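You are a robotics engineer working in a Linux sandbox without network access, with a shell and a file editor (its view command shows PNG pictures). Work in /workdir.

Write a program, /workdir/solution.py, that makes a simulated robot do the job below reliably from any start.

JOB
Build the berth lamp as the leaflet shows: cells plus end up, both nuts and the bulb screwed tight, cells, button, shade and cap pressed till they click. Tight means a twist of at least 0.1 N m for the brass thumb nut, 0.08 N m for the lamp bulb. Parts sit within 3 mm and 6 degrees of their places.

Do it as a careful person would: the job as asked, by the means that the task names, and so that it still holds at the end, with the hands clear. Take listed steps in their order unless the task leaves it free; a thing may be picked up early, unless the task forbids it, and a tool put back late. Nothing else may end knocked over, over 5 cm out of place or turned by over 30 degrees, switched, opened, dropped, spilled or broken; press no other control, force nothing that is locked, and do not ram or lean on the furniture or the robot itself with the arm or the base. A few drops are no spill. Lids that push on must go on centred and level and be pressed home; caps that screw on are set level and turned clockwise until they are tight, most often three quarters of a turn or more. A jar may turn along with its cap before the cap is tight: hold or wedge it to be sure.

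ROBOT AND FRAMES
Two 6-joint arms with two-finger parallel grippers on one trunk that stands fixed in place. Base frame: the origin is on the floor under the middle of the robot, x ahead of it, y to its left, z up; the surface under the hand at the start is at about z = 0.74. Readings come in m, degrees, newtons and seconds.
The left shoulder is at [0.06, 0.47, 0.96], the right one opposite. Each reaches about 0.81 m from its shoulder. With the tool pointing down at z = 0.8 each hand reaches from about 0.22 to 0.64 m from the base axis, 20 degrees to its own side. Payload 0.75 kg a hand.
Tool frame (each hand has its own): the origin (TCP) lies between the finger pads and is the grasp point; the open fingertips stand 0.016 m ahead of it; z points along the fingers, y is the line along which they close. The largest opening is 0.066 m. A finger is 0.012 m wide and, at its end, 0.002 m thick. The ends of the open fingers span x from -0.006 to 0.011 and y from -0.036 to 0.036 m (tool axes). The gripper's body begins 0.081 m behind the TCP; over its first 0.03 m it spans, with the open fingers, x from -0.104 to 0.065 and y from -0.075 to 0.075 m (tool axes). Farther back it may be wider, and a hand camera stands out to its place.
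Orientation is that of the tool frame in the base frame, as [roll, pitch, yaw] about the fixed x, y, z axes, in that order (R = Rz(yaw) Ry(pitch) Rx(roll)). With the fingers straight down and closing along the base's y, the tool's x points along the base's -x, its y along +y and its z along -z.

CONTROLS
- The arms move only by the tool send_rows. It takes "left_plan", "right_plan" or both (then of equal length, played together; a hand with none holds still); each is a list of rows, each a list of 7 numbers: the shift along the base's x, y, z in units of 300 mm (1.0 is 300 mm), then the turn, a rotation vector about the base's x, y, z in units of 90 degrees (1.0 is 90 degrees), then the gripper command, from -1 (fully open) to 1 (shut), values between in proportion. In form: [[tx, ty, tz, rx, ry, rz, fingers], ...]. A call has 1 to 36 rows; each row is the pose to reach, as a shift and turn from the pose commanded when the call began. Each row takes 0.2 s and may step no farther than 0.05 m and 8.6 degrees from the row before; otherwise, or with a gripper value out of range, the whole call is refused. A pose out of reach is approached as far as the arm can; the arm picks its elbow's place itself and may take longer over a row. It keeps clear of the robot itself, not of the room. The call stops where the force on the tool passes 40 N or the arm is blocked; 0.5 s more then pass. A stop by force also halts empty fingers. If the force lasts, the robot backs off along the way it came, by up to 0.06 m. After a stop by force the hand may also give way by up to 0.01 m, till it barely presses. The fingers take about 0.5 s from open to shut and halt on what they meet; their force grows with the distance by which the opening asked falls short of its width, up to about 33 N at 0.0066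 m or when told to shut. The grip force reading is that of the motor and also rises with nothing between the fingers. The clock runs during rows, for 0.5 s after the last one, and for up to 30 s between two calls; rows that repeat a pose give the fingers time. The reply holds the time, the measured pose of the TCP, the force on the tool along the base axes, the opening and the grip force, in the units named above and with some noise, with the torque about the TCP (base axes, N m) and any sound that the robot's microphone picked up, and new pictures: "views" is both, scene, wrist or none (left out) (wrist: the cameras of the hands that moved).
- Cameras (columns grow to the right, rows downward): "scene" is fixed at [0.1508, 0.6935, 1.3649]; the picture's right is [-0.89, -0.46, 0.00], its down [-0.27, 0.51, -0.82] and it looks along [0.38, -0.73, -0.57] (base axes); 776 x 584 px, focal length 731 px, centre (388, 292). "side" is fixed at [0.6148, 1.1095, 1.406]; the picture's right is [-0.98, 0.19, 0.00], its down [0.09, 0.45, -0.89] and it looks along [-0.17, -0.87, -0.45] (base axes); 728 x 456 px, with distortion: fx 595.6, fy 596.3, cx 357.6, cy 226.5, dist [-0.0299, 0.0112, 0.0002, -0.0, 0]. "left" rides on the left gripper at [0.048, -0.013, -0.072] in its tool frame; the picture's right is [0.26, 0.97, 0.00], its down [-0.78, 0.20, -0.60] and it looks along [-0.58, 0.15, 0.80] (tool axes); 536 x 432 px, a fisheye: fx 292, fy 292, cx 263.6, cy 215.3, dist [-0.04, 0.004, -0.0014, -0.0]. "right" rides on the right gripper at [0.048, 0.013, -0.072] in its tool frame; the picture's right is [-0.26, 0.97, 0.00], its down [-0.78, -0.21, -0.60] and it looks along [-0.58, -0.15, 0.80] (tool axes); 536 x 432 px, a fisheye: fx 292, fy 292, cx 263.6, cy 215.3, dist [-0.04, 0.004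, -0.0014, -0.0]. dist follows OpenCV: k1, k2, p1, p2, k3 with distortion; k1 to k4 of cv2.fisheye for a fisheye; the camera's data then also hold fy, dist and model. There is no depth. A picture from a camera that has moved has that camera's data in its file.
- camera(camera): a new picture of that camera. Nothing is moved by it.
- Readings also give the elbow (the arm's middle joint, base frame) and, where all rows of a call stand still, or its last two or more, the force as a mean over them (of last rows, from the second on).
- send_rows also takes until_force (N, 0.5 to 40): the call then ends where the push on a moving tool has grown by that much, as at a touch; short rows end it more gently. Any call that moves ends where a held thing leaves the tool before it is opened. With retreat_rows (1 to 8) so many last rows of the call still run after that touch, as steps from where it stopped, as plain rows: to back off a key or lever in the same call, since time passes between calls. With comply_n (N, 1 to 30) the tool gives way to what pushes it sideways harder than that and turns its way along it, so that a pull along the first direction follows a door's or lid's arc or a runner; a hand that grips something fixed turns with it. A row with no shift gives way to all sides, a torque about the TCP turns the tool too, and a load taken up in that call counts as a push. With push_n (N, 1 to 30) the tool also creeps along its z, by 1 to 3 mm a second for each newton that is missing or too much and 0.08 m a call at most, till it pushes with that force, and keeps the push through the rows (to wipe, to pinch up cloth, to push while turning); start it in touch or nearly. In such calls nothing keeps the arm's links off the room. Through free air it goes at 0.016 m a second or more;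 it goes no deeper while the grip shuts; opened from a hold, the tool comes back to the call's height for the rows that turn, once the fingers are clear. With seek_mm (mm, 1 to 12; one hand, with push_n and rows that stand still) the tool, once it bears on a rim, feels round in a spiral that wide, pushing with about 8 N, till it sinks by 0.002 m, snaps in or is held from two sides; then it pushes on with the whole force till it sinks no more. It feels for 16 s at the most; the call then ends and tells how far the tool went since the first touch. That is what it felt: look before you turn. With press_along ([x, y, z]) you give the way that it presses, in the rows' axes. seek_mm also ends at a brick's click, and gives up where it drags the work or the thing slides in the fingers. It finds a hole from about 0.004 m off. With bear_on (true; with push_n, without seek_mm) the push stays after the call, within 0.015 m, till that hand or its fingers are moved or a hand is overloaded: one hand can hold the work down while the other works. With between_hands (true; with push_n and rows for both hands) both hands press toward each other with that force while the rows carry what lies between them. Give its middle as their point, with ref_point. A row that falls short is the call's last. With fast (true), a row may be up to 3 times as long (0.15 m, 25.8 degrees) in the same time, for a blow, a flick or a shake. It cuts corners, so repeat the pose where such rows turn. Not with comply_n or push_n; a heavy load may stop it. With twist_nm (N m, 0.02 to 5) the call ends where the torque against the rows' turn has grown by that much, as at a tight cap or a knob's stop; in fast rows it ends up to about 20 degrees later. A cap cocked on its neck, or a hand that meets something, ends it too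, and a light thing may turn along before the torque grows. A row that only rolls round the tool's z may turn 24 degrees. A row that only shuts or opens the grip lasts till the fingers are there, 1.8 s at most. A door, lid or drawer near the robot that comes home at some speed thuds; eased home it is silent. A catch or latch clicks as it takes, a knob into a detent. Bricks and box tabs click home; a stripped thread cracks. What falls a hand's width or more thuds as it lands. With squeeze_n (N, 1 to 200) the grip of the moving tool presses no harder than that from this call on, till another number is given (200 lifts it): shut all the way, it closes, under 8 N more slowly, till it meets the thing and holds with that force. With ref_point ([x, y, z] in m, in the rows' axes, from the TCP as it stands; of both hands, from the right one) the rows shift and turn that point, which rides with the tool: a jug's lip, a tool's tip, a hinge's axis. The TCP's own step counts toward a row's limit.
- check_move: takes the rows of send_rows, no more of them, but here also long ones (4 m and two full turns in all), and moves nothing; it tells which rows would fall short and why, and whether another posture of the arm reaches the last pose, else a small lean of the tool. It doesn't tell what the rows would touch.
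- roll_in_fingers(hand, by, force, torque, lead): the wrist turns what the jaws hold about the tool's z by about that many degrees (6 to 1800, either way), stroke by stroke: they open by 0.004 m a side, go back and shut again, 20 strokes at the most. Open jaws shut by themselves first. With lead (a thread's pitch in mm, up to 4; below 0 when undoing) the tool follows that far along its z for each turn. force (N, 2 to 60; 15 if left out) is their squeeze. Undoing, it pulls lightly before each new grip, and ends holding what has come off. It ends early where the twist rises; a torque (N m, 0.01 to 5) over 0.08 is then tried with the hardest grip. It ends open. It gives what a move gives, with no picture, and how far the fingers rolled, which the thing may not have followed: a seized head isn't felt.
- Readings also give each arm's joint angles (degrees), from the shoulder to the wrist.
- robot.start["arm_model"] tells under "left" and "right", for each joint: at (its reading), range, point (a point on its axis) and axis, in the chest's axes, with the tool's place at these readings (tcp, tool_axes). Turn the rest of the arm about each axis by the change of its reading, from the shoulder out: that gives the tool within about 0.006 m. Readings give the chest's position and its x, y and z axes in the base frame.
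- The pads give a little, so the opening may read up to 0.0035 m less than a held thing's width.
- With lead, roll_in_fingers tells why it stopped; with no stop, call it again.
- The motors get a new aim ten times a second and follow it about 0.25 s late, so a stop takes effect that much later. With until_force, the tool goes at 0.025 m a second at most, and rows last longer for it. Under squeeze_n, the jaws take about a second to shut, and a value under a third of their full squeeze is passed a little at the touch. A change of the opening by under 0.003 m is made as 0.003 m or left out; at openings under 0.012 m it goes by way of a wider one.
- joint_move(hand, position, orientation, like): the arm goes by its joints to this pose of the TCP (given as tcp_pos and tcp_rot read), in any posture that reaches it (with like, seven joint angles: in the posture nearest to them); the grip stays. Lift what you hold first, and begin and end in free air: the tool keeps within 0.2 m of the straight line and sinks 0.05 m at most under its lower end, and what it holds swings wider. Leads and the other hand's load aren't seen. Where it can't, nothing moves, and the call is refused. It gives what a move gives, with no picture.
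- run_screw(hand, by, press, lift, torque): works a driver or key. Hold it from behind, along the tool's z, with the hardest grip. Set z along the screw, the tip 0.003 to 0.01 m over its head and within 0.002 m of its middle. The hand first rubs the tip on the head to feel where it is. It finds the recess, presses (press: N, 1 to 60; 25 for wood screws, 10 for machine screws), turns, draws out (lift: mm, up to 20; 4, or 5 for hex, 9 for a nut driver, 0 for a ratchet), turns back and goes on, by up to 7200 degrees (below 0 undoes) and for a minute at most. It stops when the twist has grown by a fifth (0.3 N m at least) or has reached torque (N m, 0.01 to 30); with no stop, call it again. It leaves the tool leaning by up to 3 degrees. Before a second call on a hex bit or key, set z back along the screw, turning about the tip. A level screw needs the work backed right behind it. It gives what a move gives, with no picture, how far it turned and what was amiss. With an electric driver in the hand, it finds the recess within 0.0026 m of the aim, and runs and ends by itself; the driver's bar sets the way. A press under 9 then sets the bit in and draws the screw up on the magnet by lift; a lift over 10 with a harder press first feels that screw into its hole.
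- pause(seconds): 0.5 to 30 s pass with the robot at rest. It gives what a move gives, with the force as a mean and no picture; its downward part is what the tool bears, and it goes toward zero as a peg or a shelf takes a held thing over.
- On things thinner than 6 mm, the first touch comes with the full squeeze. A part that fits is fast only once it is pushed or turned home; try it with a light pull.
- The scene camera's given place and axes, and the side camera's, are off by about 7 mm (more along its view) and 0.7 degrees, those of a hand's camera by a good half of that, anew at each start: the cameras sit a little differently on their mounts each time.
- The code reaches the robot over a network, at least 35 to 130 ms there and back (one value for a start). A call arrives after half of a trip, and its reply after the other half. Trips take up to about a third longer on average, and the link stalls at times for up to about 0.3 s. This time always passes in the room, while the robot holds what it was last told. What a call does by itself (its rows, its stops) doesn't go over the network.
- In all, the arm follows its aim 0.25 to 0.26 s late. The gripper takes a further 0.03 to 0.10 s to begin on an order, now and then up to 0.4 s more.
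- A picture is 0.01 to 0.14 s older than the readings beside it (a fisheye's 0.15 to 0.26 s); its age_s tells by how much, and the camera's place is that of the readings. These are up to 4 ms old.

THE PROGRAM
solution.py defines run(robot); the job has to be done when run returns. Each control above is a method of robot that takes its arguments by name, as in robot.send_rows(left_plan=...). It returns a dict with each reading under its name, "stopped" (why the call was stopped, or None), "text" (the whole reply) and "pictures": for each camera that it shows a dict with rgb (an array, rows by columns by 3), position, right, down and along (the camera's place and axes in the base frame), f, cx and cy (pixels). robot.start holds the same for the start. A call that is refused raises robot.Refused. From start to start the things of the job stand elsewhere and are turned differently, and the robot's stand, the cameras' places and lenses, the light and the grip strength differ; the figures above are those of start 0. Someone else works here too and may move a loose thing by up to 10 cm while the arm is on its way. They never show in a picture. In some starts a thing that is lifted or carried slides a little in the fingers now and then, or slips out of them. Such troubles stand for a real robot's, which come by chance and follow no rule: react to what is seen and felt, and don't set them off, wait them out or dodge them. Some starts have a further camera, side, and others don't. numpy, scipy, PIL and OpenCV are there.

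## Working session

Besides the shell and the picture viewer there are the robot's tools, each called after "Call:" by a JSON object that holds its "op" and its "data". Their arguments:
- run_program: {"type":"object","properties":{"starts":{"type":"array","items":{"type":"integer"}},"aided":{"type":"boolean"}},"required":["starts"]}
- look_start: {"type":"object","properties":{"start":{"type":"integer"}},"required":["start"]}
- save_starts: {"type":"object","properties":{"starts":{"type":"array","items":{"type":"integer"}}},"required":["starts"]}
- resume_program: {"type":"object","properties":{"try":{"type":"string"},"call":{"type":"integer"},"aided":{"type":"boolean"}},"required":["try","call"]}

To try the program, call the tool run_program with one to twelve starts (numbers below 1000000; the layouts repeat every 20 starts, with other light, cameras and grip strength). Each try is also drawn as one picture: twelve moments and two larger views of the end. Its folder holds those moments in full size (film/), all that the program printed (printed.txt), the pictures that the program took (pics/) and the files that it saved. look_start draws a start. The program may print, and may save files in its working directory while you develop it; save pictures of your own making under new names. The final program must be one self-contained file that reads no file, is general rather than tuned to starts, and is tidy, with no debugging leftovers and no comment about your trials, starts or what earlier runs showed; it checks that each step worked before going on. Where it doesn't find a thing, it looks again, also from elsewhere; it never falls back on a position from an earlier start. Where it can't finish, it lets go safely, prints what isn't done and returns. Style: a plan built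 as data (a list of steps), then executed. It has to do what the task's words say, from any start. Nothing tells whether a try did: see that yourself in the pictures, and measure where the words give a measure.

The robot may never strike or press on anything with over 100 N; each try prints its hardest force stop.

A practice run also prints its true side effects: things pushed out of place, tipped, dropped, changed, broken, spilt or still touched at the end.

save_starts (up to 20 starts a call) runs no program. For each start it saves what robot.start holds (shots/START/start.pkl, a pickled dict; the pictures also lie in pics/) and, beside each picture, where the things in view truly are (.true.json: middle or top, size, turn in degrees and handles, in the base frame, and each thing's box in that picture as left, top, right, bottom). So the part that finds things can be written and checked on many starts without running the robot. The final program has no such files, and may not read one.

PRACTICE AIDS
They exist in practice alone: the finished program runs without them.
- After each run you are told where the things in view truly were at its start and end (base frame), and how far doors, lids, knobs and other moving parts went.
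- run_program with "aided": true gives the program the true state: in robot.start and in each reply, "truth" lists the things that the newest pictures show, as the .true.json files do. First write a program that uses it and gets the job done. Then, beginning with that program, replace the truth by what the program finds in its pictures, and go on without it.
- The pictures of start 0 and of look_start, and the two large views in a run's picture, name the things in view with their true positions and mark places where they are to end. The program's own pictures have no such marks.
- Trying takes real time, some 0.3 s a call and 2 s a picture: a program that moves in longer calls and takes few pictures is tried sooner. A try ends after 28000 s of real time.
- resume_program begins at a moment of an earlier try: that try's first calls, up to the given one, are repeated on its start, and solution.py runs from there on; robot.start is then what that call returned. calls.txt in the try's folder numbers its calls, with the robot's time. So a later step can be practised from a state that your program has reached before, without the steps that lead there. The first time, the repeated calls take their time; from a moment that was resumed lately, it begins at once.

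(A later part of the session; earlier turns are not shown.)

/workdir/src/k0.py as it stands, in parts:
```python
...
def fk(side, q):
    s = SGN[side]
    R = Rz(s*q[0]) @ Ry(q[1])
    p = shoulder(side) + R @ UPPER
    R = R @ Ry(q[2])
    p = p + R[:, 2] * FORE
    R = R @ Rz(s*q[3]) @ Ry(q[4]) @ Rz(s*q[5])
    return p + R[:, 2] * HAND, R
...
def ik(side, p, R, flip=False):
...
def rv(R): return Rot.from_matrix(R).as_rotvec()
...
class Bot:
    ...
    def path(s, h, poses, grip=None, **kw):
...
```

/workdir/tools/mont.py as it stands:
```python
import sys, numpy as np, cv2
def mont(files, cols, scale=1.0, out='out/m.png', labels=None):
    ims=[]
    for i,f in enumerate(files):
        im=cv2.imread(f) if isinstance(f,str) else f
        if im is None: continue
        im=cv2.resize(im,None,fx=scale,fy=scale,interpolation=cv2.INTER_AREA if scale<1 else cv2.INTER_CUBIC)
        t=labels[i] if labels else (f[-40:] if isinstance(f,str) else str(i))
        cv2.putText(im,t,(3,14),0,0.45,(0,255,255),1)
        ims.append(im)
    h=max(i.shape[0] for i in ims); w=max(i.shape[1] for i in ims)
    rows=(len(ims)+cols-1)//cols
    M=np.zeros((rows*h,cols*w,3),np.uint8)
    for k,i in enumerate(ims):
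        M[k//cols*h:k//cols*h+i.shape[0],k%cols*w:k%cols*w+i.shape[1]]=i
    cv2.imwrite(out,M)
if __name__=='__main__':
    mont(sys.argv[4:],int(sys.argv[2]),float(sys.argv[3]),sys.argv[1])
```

View /workdir/out/m.png

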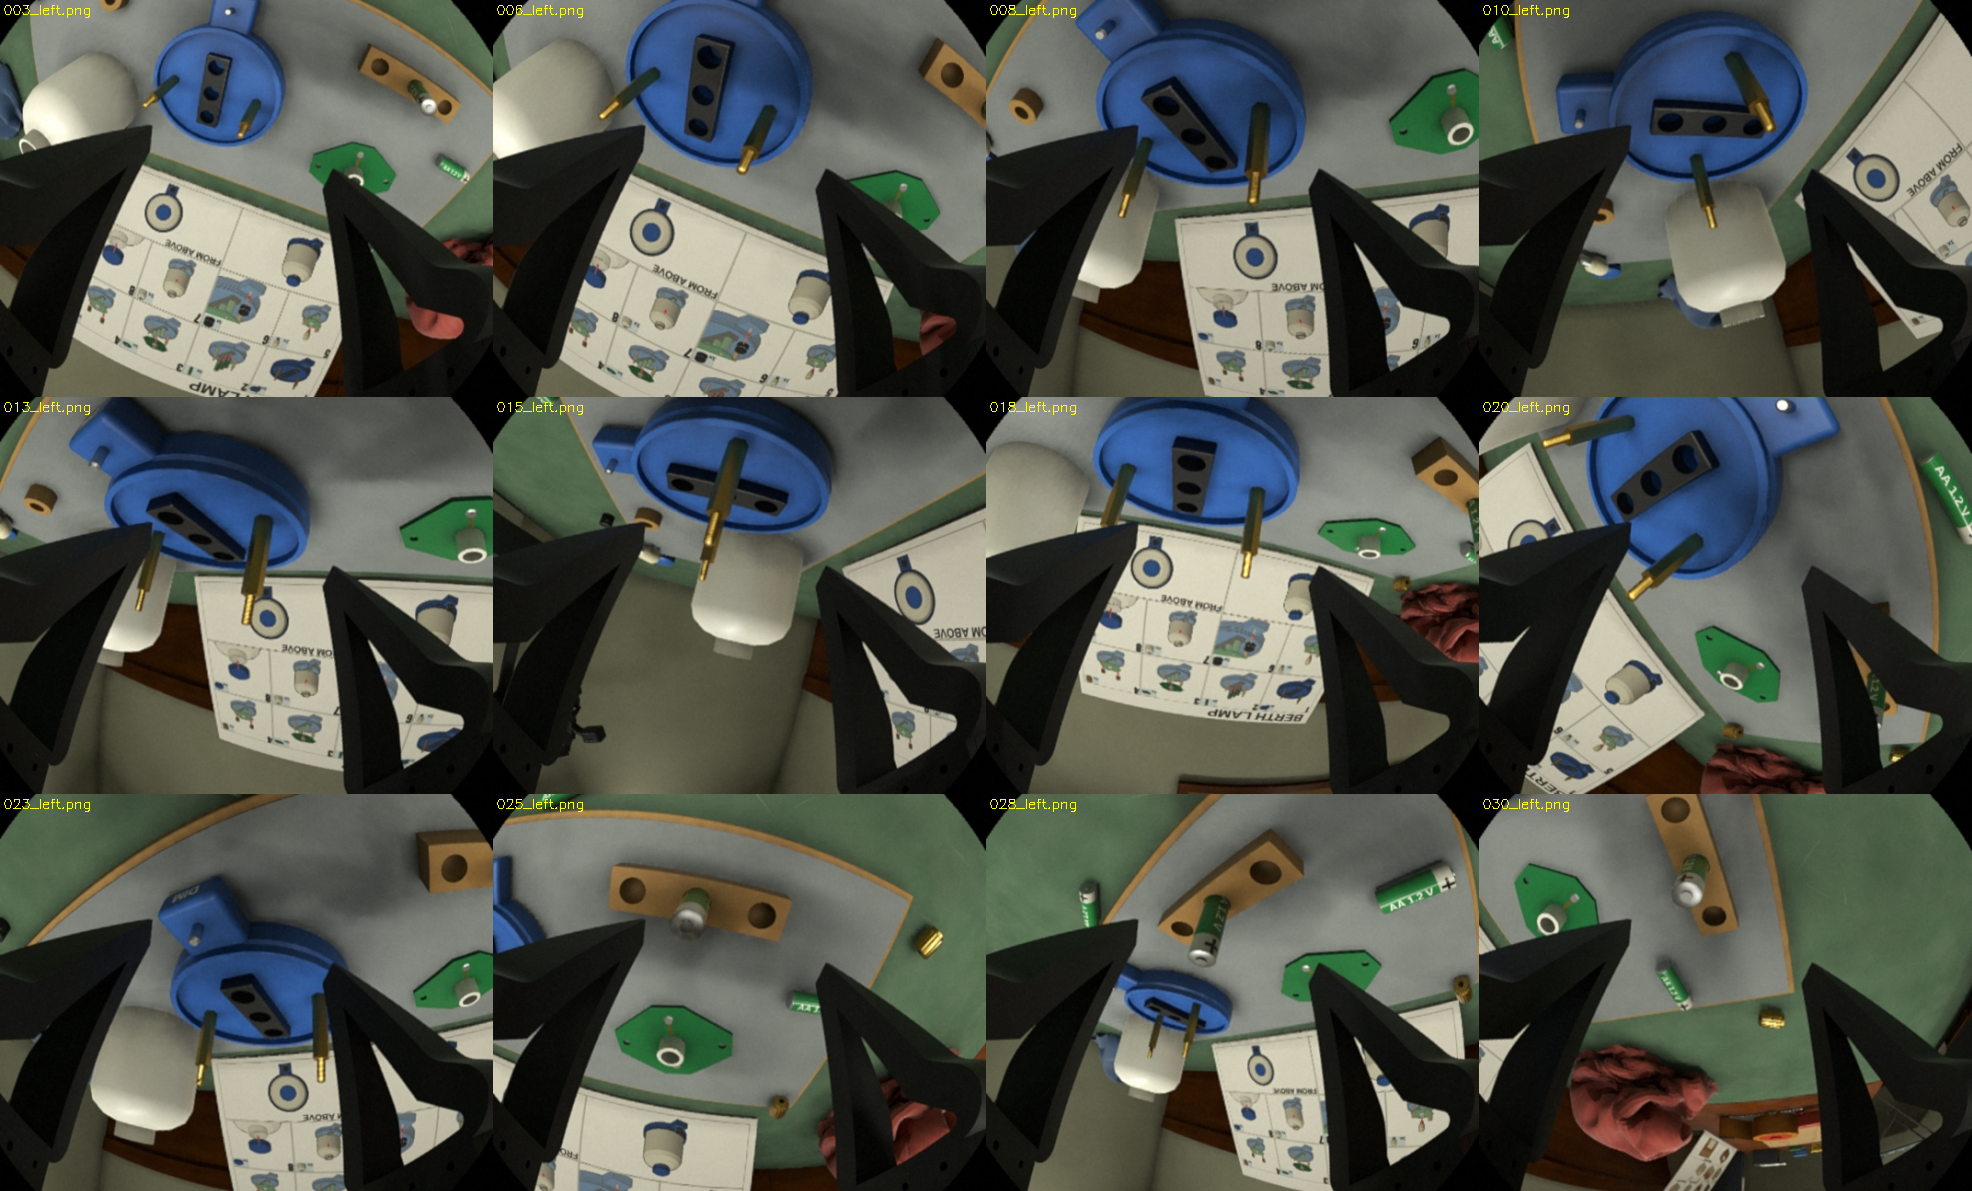

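View /workdir/out/m2.png

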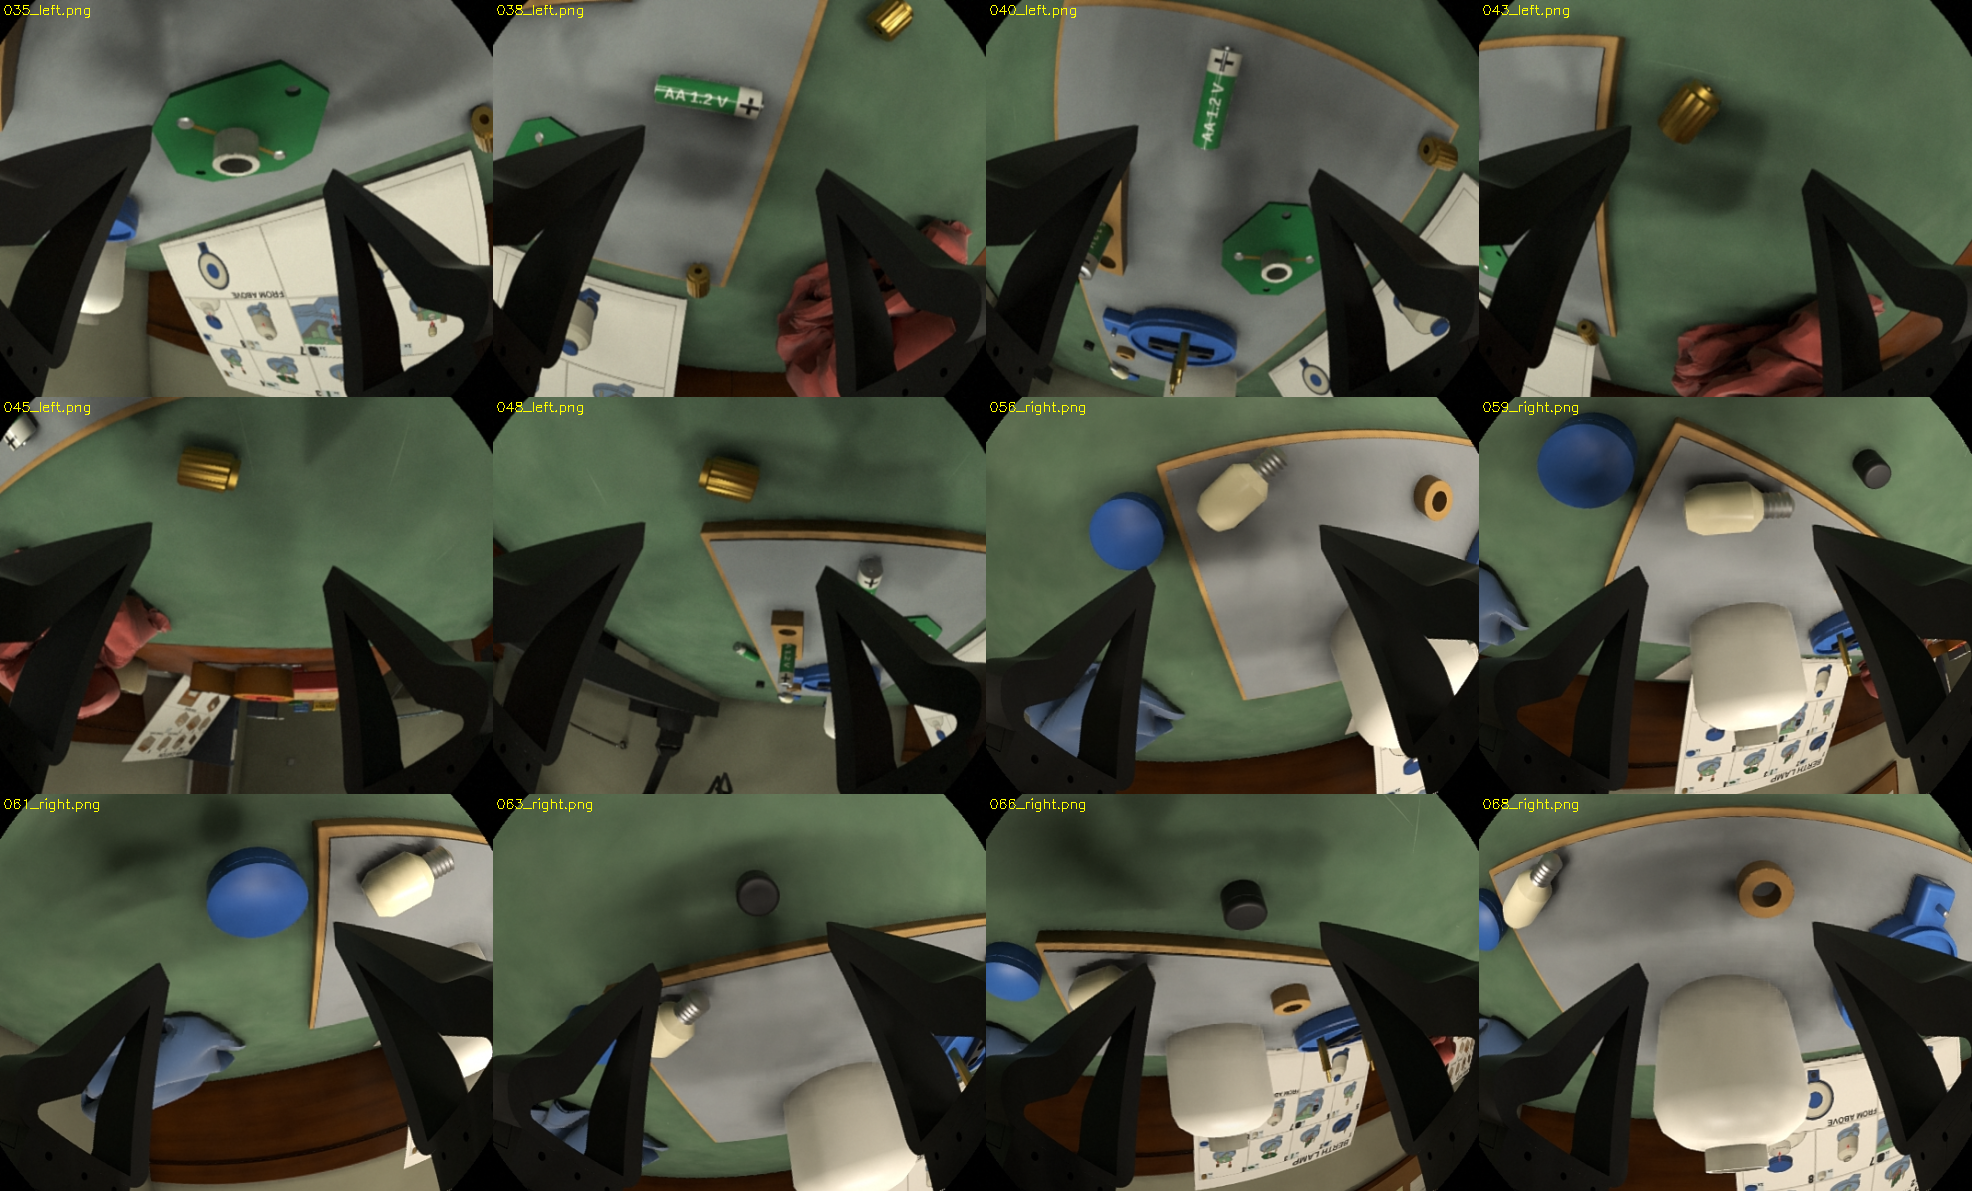

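```bash
cd /workdir; cat > tools/an1.py <<'E'
import sys; sys.path.insert(0,'src')
from k0 import *
np.set_printoptions(precision=2,suppress=True,linewidth=200)
L=pickle.load(open(sys.argv[1]+'/log.pkl','rb'))
def jac(h,q):
    p,R=fk(h,q); J=np.zeros((6,6))
    for j in range(6):
        d=np.zeros(6); d[j]=1e-6; p2,R2=fk(h,q+d); J[:3,j]=(p2-p)/1e-6; J[3:,j]=rv(R2@R.T)/1e-6
    return J
D=[];T=[]
for e in L:
    if e['call']!='send_rows': continue
    h='left' if 'left_plan' in e['args'] else 'right'
    p=np.array(e[h+'_tcp_pos']); R=Rot.from_euler('xyz',e[h+'_tcp_rot'],degrees=True).as_matrix()
    qr=np.radians(np.delete(e[h+'_joint angles'],2))
    qc=ik(h,*e['cmd'][h])
    tau=jac(h,qr).T@np.r_[e.get(h+'_mean force',e[h+'_contact_force']),e[h+'_torque']]
    print(h[0],e['time_s'],np.degrees(qr),'dq',np.degrees(qc-qr),'tau',tau, 'dp',(e['cmd'][h][0]-p)*1000)
    D.append(np.degrees(qc-qr));T.append(tau)
E
python3 tools/an1.py runs/004_start1 | cut -c1-190
```

```text
r 2.1 [ 26.6 -15.8 113.7   0.4  82.9  26.4] dq [-0.03 -0.74  1.43 -0.4  -1.49  0.17] tau [ 0.24 -0.17 -2.44  0.21 -1.22  0.07] dp [-0.7 -2.4 -3.8]
l 4.1 [42.5 33.9 67.6 -1.3 58.8 42.8] dq [-0.11  0.67 -1.35  0.35  0.4  -0.07] tau [-0.12  0.86  2.71  0.02  1.98  0.01] dp [ 2.7  -2.89  1.23]
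l 5.7 [41.2 42.2 67.6 -0.9 45.5 41.6] dq [-0.23  0.69 -0.97  0.33 -0.01 -0.32] tau [ 0.18 -0.49  0.88  0.01  0.93 -0.01] dp [ 3.88 -0.62 -1.14]
l 7.8 [41.1 42.3 73.1  0.  36.6  1. ] dq [ 0.07 -1.71 -0.73 -0.97  0.45  0.79] tau [ 0.22  0.23 -2.38  0.   -1.67 -0.03] dp [ 4.69 -2.72 21.66]
l 10.3 [ 41.6  42.2  70.4   0.3  39.1 -48.5] dq [ 0.66 -0.59 -0.69 -2.11 -0.39  1.87] tau [-0.26  1.23  2.1   0.05  1.06  0.11] dp [ 2.83 -5.56 11.58]
l 12.9 [41.  36.6 94.  -4.8  6.6  5.5] dq [ 0.33 -1.97 -0.32 -3.23  0.16  3.41] tau [ 0.06  1.45 -1.44 -0.04 -0.6  -0.03] dp [ 3.28 -5.12 22.28]
l 15.6 [ 25.2  52.9  58.3  50.   58.7 -88.3] dq [ 0.23 -0.27  0.13 -0.78 -1.21  0.3 ] tau [ 1.45  0.23  2.11 -0.24  1.84  0.05] dp [ 2.9  -0.06  1.38]
l 19.3 [ 56.   43.5  76.6 -55.   45.6  90.2] dq [ 0.19  0.8  -1.76  0.94  0.93 -0.15] tau [-1.01  0.07  2.03  0.29  1.32 -0.07] dp [ 1.16 -4.    0.38]
l 21.9 [ 45.1  40.9  77.8 -14.8  35.6  99.7] dq [-0.51 -2.05 -0.31  2.16 -0.47 -1.6 ] tau [ 0.45  0.58 -2.5  -0.11 -1.68 -0.05] dp [ 5.1  -4.35 23.12]
l 25.3 [46.7 40.  79.8 -4.2 37.5  9.7] dq [ 0.41 -1.31 -1.33 -0.66  0.61  0.58] tau [-0.03  1.98  1.16 -0.    0.15  0.  ] dp [ 4.1  -8.17 20.55]
l 27.6 [32.5 37.  78.1 -0.2 66.8 32. ] dq [-0.2  -1.33 -1.02  0.2   0.45  0.3 ] tau [ 0.18  1.82  0.78  0.04 -0.29 -0.02] dp [ 6.59 -2.7  16.82]
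l 30.6 [ 23.5  23.  109.9  39.   29.9 -67.7] dq [ 0.38 -1.54 -0.18 -1.62 -0.86  1.67] tau [-0.36  0.89 -1.84  0.17 -1.   -0.01] dp [ 4.93 -1.16 12.27]
l 34.8 [ 39.2  33.8  80.8 -11.8  67.9 103.7] dq [-0.33  0.37 -0.46  1.09 -0.49 -0.54] tau [-0.41  0.56  2.45  0.04  1.5  -0.  ] dp [ 2.01 -2.43 -1.78]
l 37.7 [25.9 51.5 54.9  1.  63.6 25.2] dq [-0.21  0.99 -1.97 -0.17  1.    0.2 ] tau [ 0.18  1.15  3.06 -0.    2.21 -0.03] dp [4.07 0.39 0.31]
l 40.5 [ 23.1  39.8  89.   28.8  22.5 -60.9] dq [ 0.24 -1.97 -0.14 -2.22 -0.94  2.17] tau [-0.22  1.24 -1.79  0.11 -1.03  0.02] dp [ 8.08 -1.59 21.57]
l 43.4 [19.3 40.4 76.6  0.2 62.8 18.8] dq [ 0.01  0.92 -1.58 -0.2   0.86  0.51] tau [ 0.06  0.62  2.77  0.02  1.77 -0.01] dp [ 3.77 -0.3  -1.28]
l 46.8 [ 22.1  42.6  72.4   1.   65.9 -68. ] dq [ 0.46  0.01  0.16 -1.   -1.07  0.56] tau [-0.24  0.66  2.8  -0.03  1.82  0.02] dp [ 2.   -2.17 -0.98]
l 50.1 [ 12.4  29.9 102.5   0.5  49.3  11.6] dq [ 0.05 -1.19 -0.29 -0.5  -0.22  0.85] tau [ 0.18  0.35 -2.29 -0.02 -1.45 -0.09] dp [ 6.38 -0.5  10.07]
l 53.0 [ 27.8  25.6 112.3 -35.3  49.  116.5] dq [-0.45  0.43 -0.85  1.02 -0.39 -0.75] tau [-0.53  0.48  1.75  0.24  0.75 -0.02] dp [ 4.25 -2.07 -0.91]
l 58.6 [   3.4   34.    95.6   26.3   64.5 -126.6] dq [ 0.42 -0.04  0.54 -0.12 -2.   -0.41] tau [ 0.28  0.17  1.74 -0.17  1.14  0.04] dp [ 2.65 -1.83 -3.21]
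l 62.7 [32.4 24.1 62.3 -0.1 93.4 32.3] dq [ 0.11  0.53 -0.63  0.1   0.31  0.21] tau [-0.07  0.76  2.61  0.02  1.75 -0.04] dp [ 0.21 -1.7  -1.45]
l 64.5 [ 27.  -15.8 114.4  -0.1  81.9  26.9] dq [-0.43 -0.74  0.73  0.1  -0.49 -0.33] tau [-0.08 -0.07 -2.04 -0.01 -1.11  0.03] dp [-1.2  2.4 -0.1]
r 66.3 [35.7 14.5 76.3  0.5 88.9 35.7] dq [ 0.34  0.93 -0.58 -0.5  -0.05  0.34] tau [-0.05  0.79  2.63 -0.01  1.45 -0.03] dp [ 2.01  2.7  -4.35]
r 68.4 [29.6 31.2 90.   0.5 58.2 29.2] dq [ 0.08  1.41 -0.85 -0.5   0.04  0.48] tau [ 0.13 -1.55 -1.41  0.01 -0.24 -0.02] dp [ 1.56  0.5  -7.33]
r 71.2 [ 26.8  21.4 115.2  20.9  22.8 -34.3] dq [ 0.48 -0.86  0.02 -2.33 -1.73  2.59] tau [-0.01  0.76 -2.05  0.1  -1.   -0.02] dp [6.18 1.72 7.76]
r 73.5 [ 26.4  19.3 122.1 -32.1  19.2  54.6] dq [ 0.35 -0.04 -0.56 -2.06  0.6   2.51] tau [ 0.15  0.55 -1.86 -0.06 -1.08  0.05] dp [3.57 1.6  3.26]
r 75.5 [39.5 32.2 94.8  0.5 52.6 39.4] dq [ 0.19  1.68 -2.09 -0.5   0.8   0.29] tau [-0.08  0.38  2.38 -0.07  1.29 -0.03] dp [ 5.08  3.7  -4.73]
r 77.8 [ 43.4  22.4 122.5 -38.5   9.4  50. ] dq [ 0.82 -0.39 -0.38 -8.47  0.27  8.94] tau [-0.09  1.22 -1.54 -0.06 -0.44  0.01] dp [3.23 5.63 6.71]
r 79.8 [41.6 39.5 75.7 -5.7 56.3 33.9] dq [ 0.07  1.49 -1.99 -0.55  0.63  0.8 ] tau [-0.1   0.55  2.58  0.    1.64 -0.04] dp [ 5.12  2.54 -3.84]
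r 82.0 [32.5 25.1 89.2 -0.9 28.2  2.7] dq [ 0.21 -1.58  0.17 -2.91 -1.    2.77] tau [ 0.25  0.44 -2.53  0.01 -1.44 -0.  ] dp [ 3.12 -0.35 17.06]
r 83.9 [46.  32.8 74.5 -2.9 42.8  7.2] dq [ 0.46  0.81 -1.19 -1.8   0.53  1.82] tau [ 0.16  0.61  2.93  0.01  1.77 -0.06] dp [ 2.09  2.68 -1.33]
r 85.7 [ 53.   43.3  71.4 -35.6  35.7  56.6] dq [ 0.47  1.1  -1.6  -0.91  0.87  0.99] tau [-0.98  0.3   2.31  0.17  1.69  0.02] dp [ 1.1   4.65 -1.54]
r 88.4 [ 26.  -16.1 114.4   0.7  81.6  25.9] dq [ 0.57 -0.44  0.73 -0.7  -0.19  0.67] tau [ 0.06 -0.09 -2.21  0.03 -1.52  0.01] dp [-3.  -1.1 -1.5]
l 91.2 [ 51.4  49.4  53.8 -13.   67.7  55.3] dq [-0.    1.14 -2.46  0.5   1.39 -0.35] tau [-0.67  1.    2.82  0.08  2.12  0.01] dp [ 1.8 -3.5  1.4]
l 94.0 [ 51.3  56.4  55.1 -14.   59.3  57.2] dq [-0.3   1.24 -2.18  0.64  1.25 -0.52] tau [ 0.02 -1.32 -0.56 -0.04  0.16 -0.03] dp [ 3.2 -0.9 -2.1]
l 96.1 [ 51.3  56.6  54.8 -13.7  59.5  57. ] dq [-0.3   1.04 -1.88  0.34  1.05 -0.32] tau [ 0.33 -1.35  0.5   0.29  0.71  0.05] dp [ 4.  -0.1 -1.4]
l 98.3 [ 51.7  55.4  57.4 -15.   57.5  57.7] dq [ 0.26  0.35 -0.67  1.23  1.39  0.51] tau [-0.34 -6.14 -7.5  -0.96 -3.89 -0.23] dp [-6.  -1.2 -1.5]
l 101.2 [ 52.   54.9  57.6 -14.1  60.3  57.9] dq [-0.04 -1.52 -1.25  0.7   1.27 -0.44] tau [ 0.13  0.59 -2.12 -0.09 -2.4  -0.03] dp [ 2.8 -6.2 21.3]
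```

```bash
cd /workdir; cat > tools/crop.py <<'E'
import sys, cv2, numpy as np
sys.path.insert(0,'/workdir/tools')
from mont import mont
# crop.py out cols zoom file:x0,y0,w,h ...
out,cols,z=sys.argv[1],int(sys.argv[2]),float(sys.argv[3]); ims=[];lab=[]
for a in sys.argv[4:]:
    f,b=a.split(':'); x,y,w,h=map(int,b.split(','))
    im=cv2.imread(f)[y:y+h,x:x+w]
    im=(255*(im/255.)**0.8).astype(np.uint8)
    ims.append(cv2.resize(im,None,fx=z,fy=z,interpolation=cv2.INTER_CUBIC)); lab.append(f.split('/')[-1]+' '+b)
mont(ims,cols,1.0,out,lab)
E
P=runs/004_start1/pics; python3 tools/crop.py out/m.png 2 3 $P/008_left.png:90,0,280,230 $P/013_left.png:60,0,290,250 $P/006_left.png:100,0,260,200 $P/035_left.png:150,50,230,160
```

```text
(no output)
```

View /workdir/out/m.png

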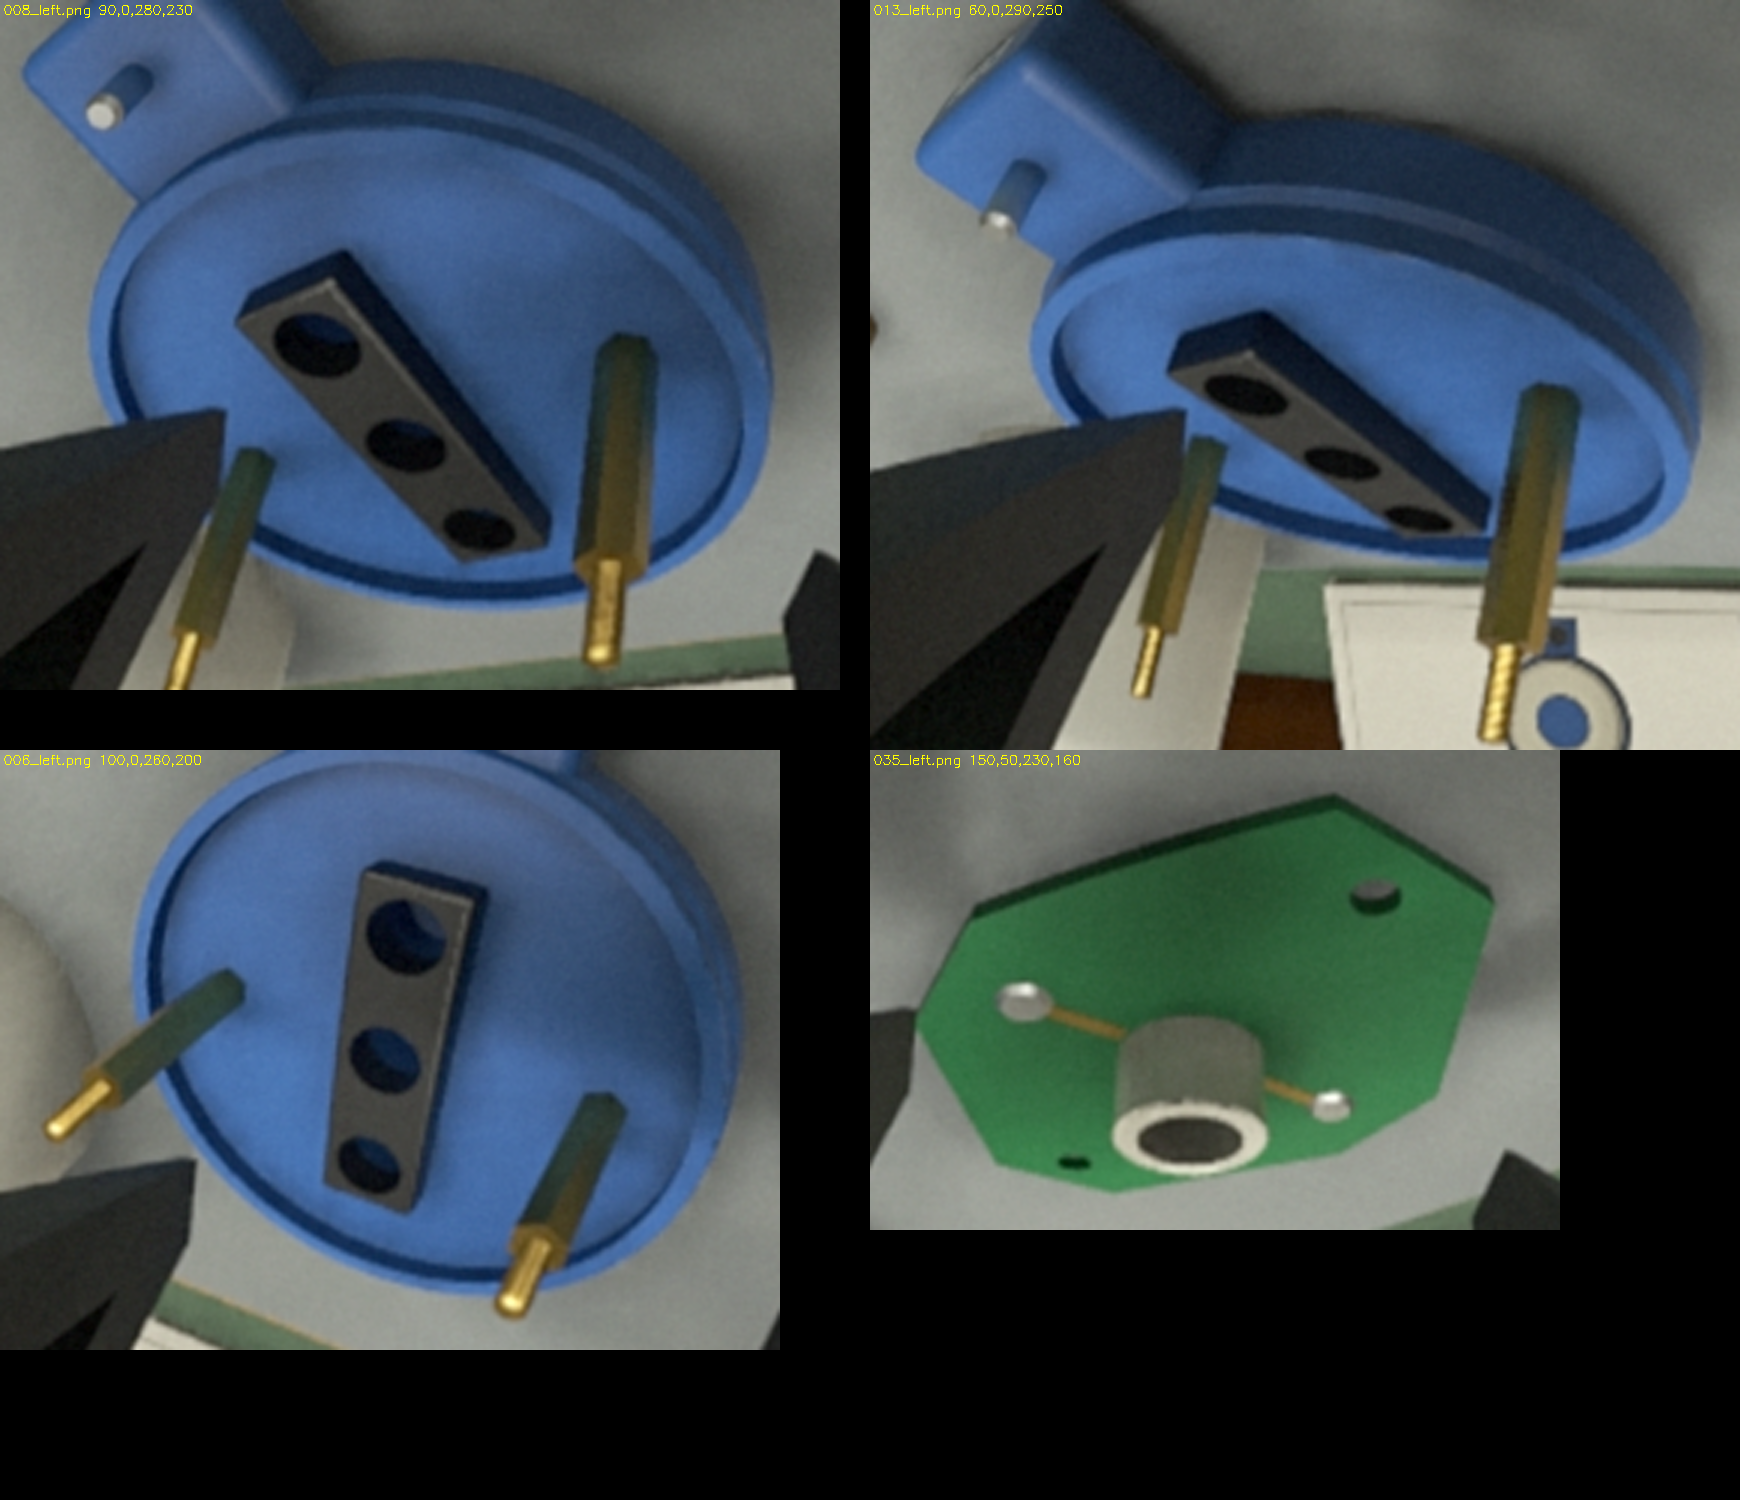

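```bash
cd /workdir; cat > src/a_geom.py <<'E'
"""Builds the berth lamp with two arms, guided by pictures and by touch.

Every part has a solid model. Fitting the models' edges to the pictures tells where the
parts are, and also where the hands truly are, which the motors report only roughly.
"""
import cv2
import numpy as np
from scipy.spatial import ConvexHull
from scipy.spatial.transform import Rotation

MM = 0.001
DEG = np.pi / 180
EX, EY, EZ = np.eye(3)


# ---------------------------------------------------------------- poses

def unit(v):
    v = np.asarray(v, float)
    return v / (np.linalg.norm(v, axis=-1, keepdims=True) + 1e-12)


def norm(v):
    return float(np.linalg.norm(v))


def turn(vector):
    return cv2.Rodrigues(np.asarray(vector, float))[0]


def turn_vector(matrix):
    return Rotation.from_matrix(matrix).as_rotvec()


def turn_onto(a, b):
    """The least turn that takes direction a to direction b."""
    a, b = unit(a), unit(b)
    axis = np.cross(a, b)
    if norm(axis) < 1e-9 and a @ b < 0:
        axis = 1e-9 * unit(np.cross(a, EX if abs(a[0]) < 0.9 else EY))
    return turn(axis / max(norm(axis), 1e-15) * np.arctan2(norm(axis), a @ b))


def angle_between(a, b):
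    return float(np.arccos(np.clip(unit(a) @ unit(b), -1, 1)))


def wrap(angle):
    return (angle + np.pi) % (2 * np.pi) - np.pi


def heading(angle):
    return np.array([np.cos(angle), np.sin(angle), 0.0])


def azimuth(v):
    return float(np.arctan2(v[1], v[0]))


def pose(position=(0, 0, 0), rotation=None):
    T = np.eye(4)
    T[:3, 3] = position
    if rotation is not None:
        T[:3, :3] = rotation
    return T


def inverse(T):
    return pose(-T[:3, :3].T @ T[:3, 3], T[:3, :3].T)


def apply(T, points):
    return np.asarray(points, float) @ T[:3, :3].T + T[:3, 3]


def shifted(T, by):
    return pose(T[:3, 3] + by, T[:3, :3])


def nudged(T, step):
    """T after a shift and a turn about its own origin, both in the parent's axes."""
    return pose(T[:3, 3] + step[:3], turn(step[3:]) @ T[:3, :3])


def difference(A, B):
    """The step that nudges B into A."""
    return np.r_[A[:3, 3] - B[:3, 3], turn_vector(A[:3, :3] @ B[:3, :3].T)]


def skew(v):
    return np.array([[0, -v[2], v[1]], [v[2], 0, -v[0]], [-v[1], v[0], 0]])


# ---------------------------------------------------------------- solids

GREY, MAT, WOOD, BLUE, GREEN, WHITE, CREAM, BRASS, DARK, STEEL, ANY = range(11)


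def slab_span(origin, direction, low, high):
    d = np.where(np.abs(direction) < 1e-12, 1e-12, direction)
    a, b = (low - origin) / d, (high - origin) / d
    return np.minimum(a, b), np.maximum(a, b)


class Lathe:
    """A convex solid of revolution about z; profile: (radius, z) in mm, from below."""

    def __init__(self, profile, colour, at=(0, 0), bores=(), creases=False):
        self.profile = np.array(profile, float) * MM
        self.at = np.array([at[0], at[1], 0.0]) * MM
        self.colour, self.bores, self.creases = colour, bores, creases
        radii, heights = self.profile.T
        self.slopes = np.diff(radii) / np.diff(heights)
        self.centre = self.at + EZ * (heights[0] + heights[-1]) / 2
        self.reach = float(np.hypot(radii, heights - self.centre[2]).max())

    def span(self, origin, rays):
        """Where rays enter and leave the solid, and the normal where they enter."""
        o = origin - self.at
        near, far = np.full(len(rays), np.inf), np.full(len(rays), -np.inf)
        normal = np.zeros((len(rays), 3))
        flat, across = (rays[:, :2] ** 2).sum(1), rays[:, :2] @ o[:2]
        for (r0, z0), (_, z1), k in zip(self.profile, self.profile[1:], self.slopes):
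            s0, s1 = slab_span(o[2], rays[:, 2], z0, z1)
            r, rate = r0 + k * (o[2] - z0), k * rays[:, 2]
            a, b, c = flat - rate ** 2, across - r * rate, o[:2] @ o[:2] - r * r
            a = np.where(np.abs(a) < 1e-12, 1e-12, a)
            root = b * b - a * c
            t0, t1 = (-b - np.sqrt(np.abs(root))) / a, (-b + np.sqrt(np.abs(root))) / a
            t0 = np.where((a < 0) & (rate < 0), -np.inf, t0)
            t1 = np.where((a < 0) & (rate > 0), np.inf, t1)
            enter, leave = np.maximum(t0, s0), np.minimum(t1, s1)
            hit = (enter < leave) & (root > 0)
            first = hit & (enter < near)
            near[first], far[hit] = enter[first], np.maximum(far, leave)[hit]
            side = unit(np.c_[unit(o[:2] + rays[first, :2] * enter[first, None]), np.full(first.sum(), -k)])
            normal[first] = np.where((t0 > s0)[first, None], side, -np.sign(rays[first, 2:]) * EZ)
        return near, far, normal

    def circle(self, index, spacing):
        r, z = self.profile[index]
        count = int(np.clip(2 * np.pi * r / spacing, 12, 90))
        angles = (np.arange(count) + 0.5) * 2 * np.pi / count
        out = np.c_[np.cos(angles), np.sin(angles), np.zeros(count)]
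        return self.at + r * out + z * EZ, np.cross(EZ, out), out

    def edges(self, eye, spacing):
        """Points and tangents of the outline and of the sharp edges, as seen from eye."""
        found = []
        last = len(self.profile) - 1
        for i in range(last + 1):
            points, tangents, out = self.circle(i, spacing)
            below = -EZ if i == 0 else out - self.slopes[i - 1] * EZ
            above = EZ if i == last else out - self.slopes[i] * EZ
            lit = [((eye - points) * n).sum(1) > 0 for n in (below, above)]
            keep = (lit[0] | lit[1]) if self.creases or i in (0, last) else (lit[0] != lit[1])
            found.append((points, tangents, keep))
        o = eye - self.at
        for (r0, z0), (r1, z1), k in zip(self.profile, self.profile[1:], self.slopes):
            cosine = (r0 + k * (o[2] - z0)) / (np.hypot(o[0], o[1]) + 1e-9)
            for sign in (-1, 1):
                out = heading(azimuth(o) + sign * np.arccos(np.clip(cosine, -1, 1)))
                found.append(line_points(self.at + r0 * out + z0 * EZ, self.at + r1 * out + z1 * EZ,
                                         spacing, abs(cosine) < 1))
        return found


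def line_points(a, b, spacing, keep):
    count = int(np.clip(round(norm(b - a) / spacing), 1, 70))
    points = a + (b - a) * ((np.arange(count) + 0.5) / count)[:, None]
    return points, np.tile(unit(b - a), (count, 1)), np.full(count, keep)


class Hull:
    """A convex solid with flat faces; corners in mm."""

    def __init__(self, corners, colour, bores=()):
        self.corners = np.array(corners, float) * MM
        self.colour, self.bores = colour, bores
        hull = ConvexHull(self.corners)
        self.planes = np.unique(hull.equations.round(7), axis=0)
        self.centre = (self.corners.min(0) + self.corners.max(0)) / 2
        self.reach = float(np.linalg.norm(self.corners - self.centre, axis=1).max())
        lines = {}
        for i, (face, others) in enumerate(zip(hull.simplices, hull.neighbors)):
            for k, j in enumerate(others):
                normals = hull.equations[[i, j], :3]
                if normals[0] @ normals[1] < 0.9995:
                    lines[tuple(sorted(np.delete(face, k)))] = normals
        self.lines = sorted(lines.items())

    def span(self, origin, rays):
        rate = rays @ self.planes[:, :3].T
        rate[np.abs(rate) < 1e-12] = 1e-12
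        t = -(self.planes[:, :3] @ origin + self.planes[:, 3]) / rate
        entries = np.where(rate < 0, t, -np.inf)
        near, far = entries.max(1), np.where(rate > 0, t, np.inf).min(1)
        return np.where(near < far, near, np.inf), far, self.planes[entries.argmax(1), :3]

    def edges(self, eye, spacing):
        return [line_points(self.corners[i], self.corners[j], spacing,
                            (normals @ (eye - self.corners[i]) > 0).any()) for (i, j), normals in self.lines]


def rod(radius, low, high, colour, at=(0, 0), bores=()):
    return Lathe([(radius, low), (radius, high)], colour, at, bores)


def prism(outline, low, high, colour, bores=()):
    return Hull([(x, y, z) for x, y in outline for z in (low, high)], colour, bores)


def block(length, width, low, high, colour, at=(0, 0), bores=()):
    outline = [(at[0] + a * length / 2, at[1] + b * width / 2) for a in (-1, 1) for b in (-1, 1)]
    return prism(outline, low, high, colour, bores)


def solid_edges(solids, eye, spacing):
    """Points, tangents and a may-be-seen flag along all edges of these solids."""
    found = []
    for solid in solids:
        found += solid.edges(eye, spacing)
        for bore in solid.bores:
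            for end in (0, -1):
                points, tangents, _ = bore.circle(end, spacing)
                found.append((points, tangents, np.ones(len(points), bool)))
    return [np.concatenate(column) for column in zip(*found)]


def cast(bodies, eye, rays):
    """What rays from eye meet first: range, colour, upward part of the normal, body's index."""
    depth, colour = np.full(len(rays), np.inf), np.full(len(rays), ANY)
    upward, owner = np.zeros(len(rays)), np.full(len(rays), -1)
    for number, body in enumerate(bodies):
        origin, local = apply(inverse(body.pose), eye), rays @ body.pose[:3, :3]
        for solid in body.solids:
            towards = solid.centre - origin
            along = local @ towards
            index = np.flatnonzero((towards @ towards - along ** 2 < solid.reach ** 2) & (along > -solid.reach))
            if not len(index):
                continue
            near, far, normal = solid.span(origin, local[index])
            shade, up = np.full(len(index), solid.colour), normal @ body.pose[2, :3]
            for bore in solid.bores:
                enter, leave, _ = bore.span(origin, local[index])
                inside = np.isfinite(near) & (enter <= near + 1e-6) & (leave > near)
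                near = np.where(inside, np.where(leave < far - 1e-6, leave, np.inf), near)
                shade[inside], up[inside] = bore.colour, 0
            first = (near > 0) & (near < depth[index])
            index = index[first]
            depth[index], colour[index], upward[index], owner[index] = near[first], shade[first], up[first], number
    return depth, colour, upward, owner


class Body:
    """Solids at a pose."""

    def __init__(self, solids, at):
        self.solids, self.pose = solids, at
E
cat > src/c_view0.py <<'E'

class View:
    """One picture with its lens and the camera's pose."""

    def __init__(self, picture):
        self.rgb = np.asarray(picture['rgb'], np.float32)
        self.size = np.array(self.rgb.shape[1::-1])
        self.focal = np.array([picture['f'], picture.get('fy', picture['f'])])
        self.middle = np.array([picture['cx'], picture['cy']])
        self.fisheye = picture.get('model') == 'fisheye'
        self.bend = np.asarray(picture.get('dist', [0, 0]), float)[:4 if self.fisheye else 2]
        axes = np.array([picture['right'], picture['down'], picture['along']]).T
        self.pose = pose(picture['position'], Rotation.from_matrix(axes).as_matrix())

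    def stretch(self, r):
        return 1 + sum(k * r ** (2 * i + 2) for i, k in enumerate(self.bend))

    def lens(self, local):
        """Pixels of points given in the camera's axes."""
        off = np.hypot(local[..., 0], local[..., 1]) + 1e-12
        angle = np.minimum(np.arctan2(off, local[..., 2]), 1.4 if self.fisheye else 1.0)
        r = angle if self.fisheye else np.tan(angle)
        return local[..., :2] * (r * self.stretch(r) / off)[..., None] * self.focal + self.middle

    def project(self, points):
        return self.lens(apply(inverse(self.pose), points))

    def rays(self, pixels):
        flat = (np.asarray(pixels, float) - self.middle) / self.focal
        r = seen = np.linalg.norm(flat, axis=-1, keepdims=True) + 1e-12
        for _ in range(6):
            r = seen / self.stretch(r)
        angle = r if self.fisheye else np.arctan(r)
        return np.concatenate([flat / seen * np.sin(angle), np.cos(angle)], -1) @ self.pose[:3, :3].T

    def shows(self, pixels, margin=3):
        inside = ((pixels >= margin) & (pixels <= self.size - 1 - margin)).all(-1)
        if self.fisheye:
            inside &= np.linalg.norm(pixels - self.middle, axis=-1) < 1.0 * self.focal[0] - margin
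        return inside
E
cat > tools/dev.py <<'E'
import sys, pickle, json, os
sys.path.insert(0,'/workdir/tools')
import numpy as np, cv2
from mont import mont
np.set_printoptions(precision=3,suppress=True,linewidth=200)
def load_log(run):
    L=pickle.load(open(run+'/log.pkl','rb'))
    for e in L:
        for p in e['pictures'].values(): p['rgb']=cv2.imdecode(p['rgb'],1)[:,:,::-1]
    return L
def bgr(v): return np.ascontiguousarray(v.rgb[:,:,::-1]).astype(np.uint8)
def dots(im,uv,col,z=1,r=1):
    for u in uv:
        if np.isfinite(u).all() and abs(u).max()<5000: cv2.circle(im,(int(((u[0]+.5)*z-.5)*16),int(((u[1]+.5)*z-.5)*16)),int(r*16),col,-1,cv2.LINE_AA,4)
def start(s): return pickle.load(open(f'/workdir/shots/{s}/start.pkl','rb'))
def truth(s):
    T={}
    for c in ['scene','left','right','side']:
        f=f'/workdir/shots/{s}/pics/000_{c}.true.json'
        if os.path.exists(f):
            for t in json.load(open(f))['things']:
                if 'yaw' in t: T[(t['name'],tuple(t['centre']))]=t
    return list(T.values())
E
python3 - <<'E'
import sys; sys.path.insert(0,'/workdir/tools')
from dev import *
exec(open('src/a_geom.py').read()); exec(open('src/c_view0.py').read())
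# colours at true places in the scene pictures, and fisheye's picture circle
for s in range(0,20):
    st=start(s); o=[]
    for c in ('scene','left','right'):
        v=View(st['pictures'][c]); hsv=cv2.cvtColor(v.rgb/255,cv2.COLOR_RGB2HSV)
        b=[t for t in truth(s) if 'board' in t['name']]; b=b[0]['centre'] if b else [0.603,-0.02,0.752]
        g=np.array([[b[0]+x,b[1]+y,0.752] for x in np.linspace(-.09,.09,12) for y in np.linspace(-.27,.27,30)])
        uv=v.project(g); uv=uv[v.shows(uv)].astype(int)
        if len(uv)<10: continue
        px=v.rgb[uv[:,1],uv[:,0]]; k=(px.min(1)>55)&(px.min(1)>0.75*px.max(1))
        o.append(np.median(px[k],0) if k.any() else None)
    print(s,*o)
v=View(start(0)['pictures']['left'])
for t in range(280,320,3):
    u=(v.middle+t*unit([0.8,-0.6])).astype(int); print(t,v.rgb[u[1],u[0]],end='')
E
```

```text
0 [107. 107. 101.] [137.  148.  146.5] [144. 141. 133.]
1 [124. 124. 114.] [145.  149.5 140.5] [156. 153. 144.]
2 [ 96. 102. 100.] [144. 153. 154.] [145.5 151.  150.5]
3 [117. 123. 123.] [151. 159. 162.] [128.  133.  133.5]
4 [108. 109. 102.] [139. 141. 132.] [142. 141. 130.]
5 [107. 108. 104.] [137.5 146.  145.5] [152.  152.  146.5]
6 [121. 119. 109.] [151. 154. 149.] [156. 156. 148.]
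7 [117. 119. 112.] [157.  162.5 159. ] [130. 130. 119.]
8 [110. 118. 117.] [193.  200.  200.5] [140. 149. 150.]
9 [109. 115. 112.] [134. 143. 143.] [148. 154. 154.]
10 [123. 127. 120.] [166.  163.5 156. ] [148.  150.5 145.5]
11 [110. 113. 108.] [140. 150. 151.] [134. 129. 122.]
12 [107. 114. 114.] [147. 151. 149.] [161. 166. 163.]
13 [108. 115. 116.] [130. 137. 138.] [115. 120. 119.]
14 [117. 120. 116.] [154. 155. 150.] [156. 162. 161.]
15 [113. 115. 110.] [131. 133. 130.]
16 [ 91.  99. 100.] [147. 150. 146.] [160. 165. 163.]
17 [106.5 113.  111. ] [136. 140. 137.] [164. 166. 160.]
18 [110. 111. 104.] [125. 130. 126.] [146.  147.  140.5]
19 [103. 108. 108.] [157. 165. 163.] [129. 134. 129.]
280 [65. 69. 67.]283 [62. 67. 65.]286 [57. 61. 61.]289 [55. 60. 58.]292 [56. 59. 58.]295 [55. 59. 57.]298 [53. 58. 57.]301 [54. 58. 57.]304 [51. 55. 54.]307 [50. 53. 52.]310 [42. 44. 44.]313 [0. 0. 0.]316 [0. 0. 0.]319 [0. 0. 0.]
```

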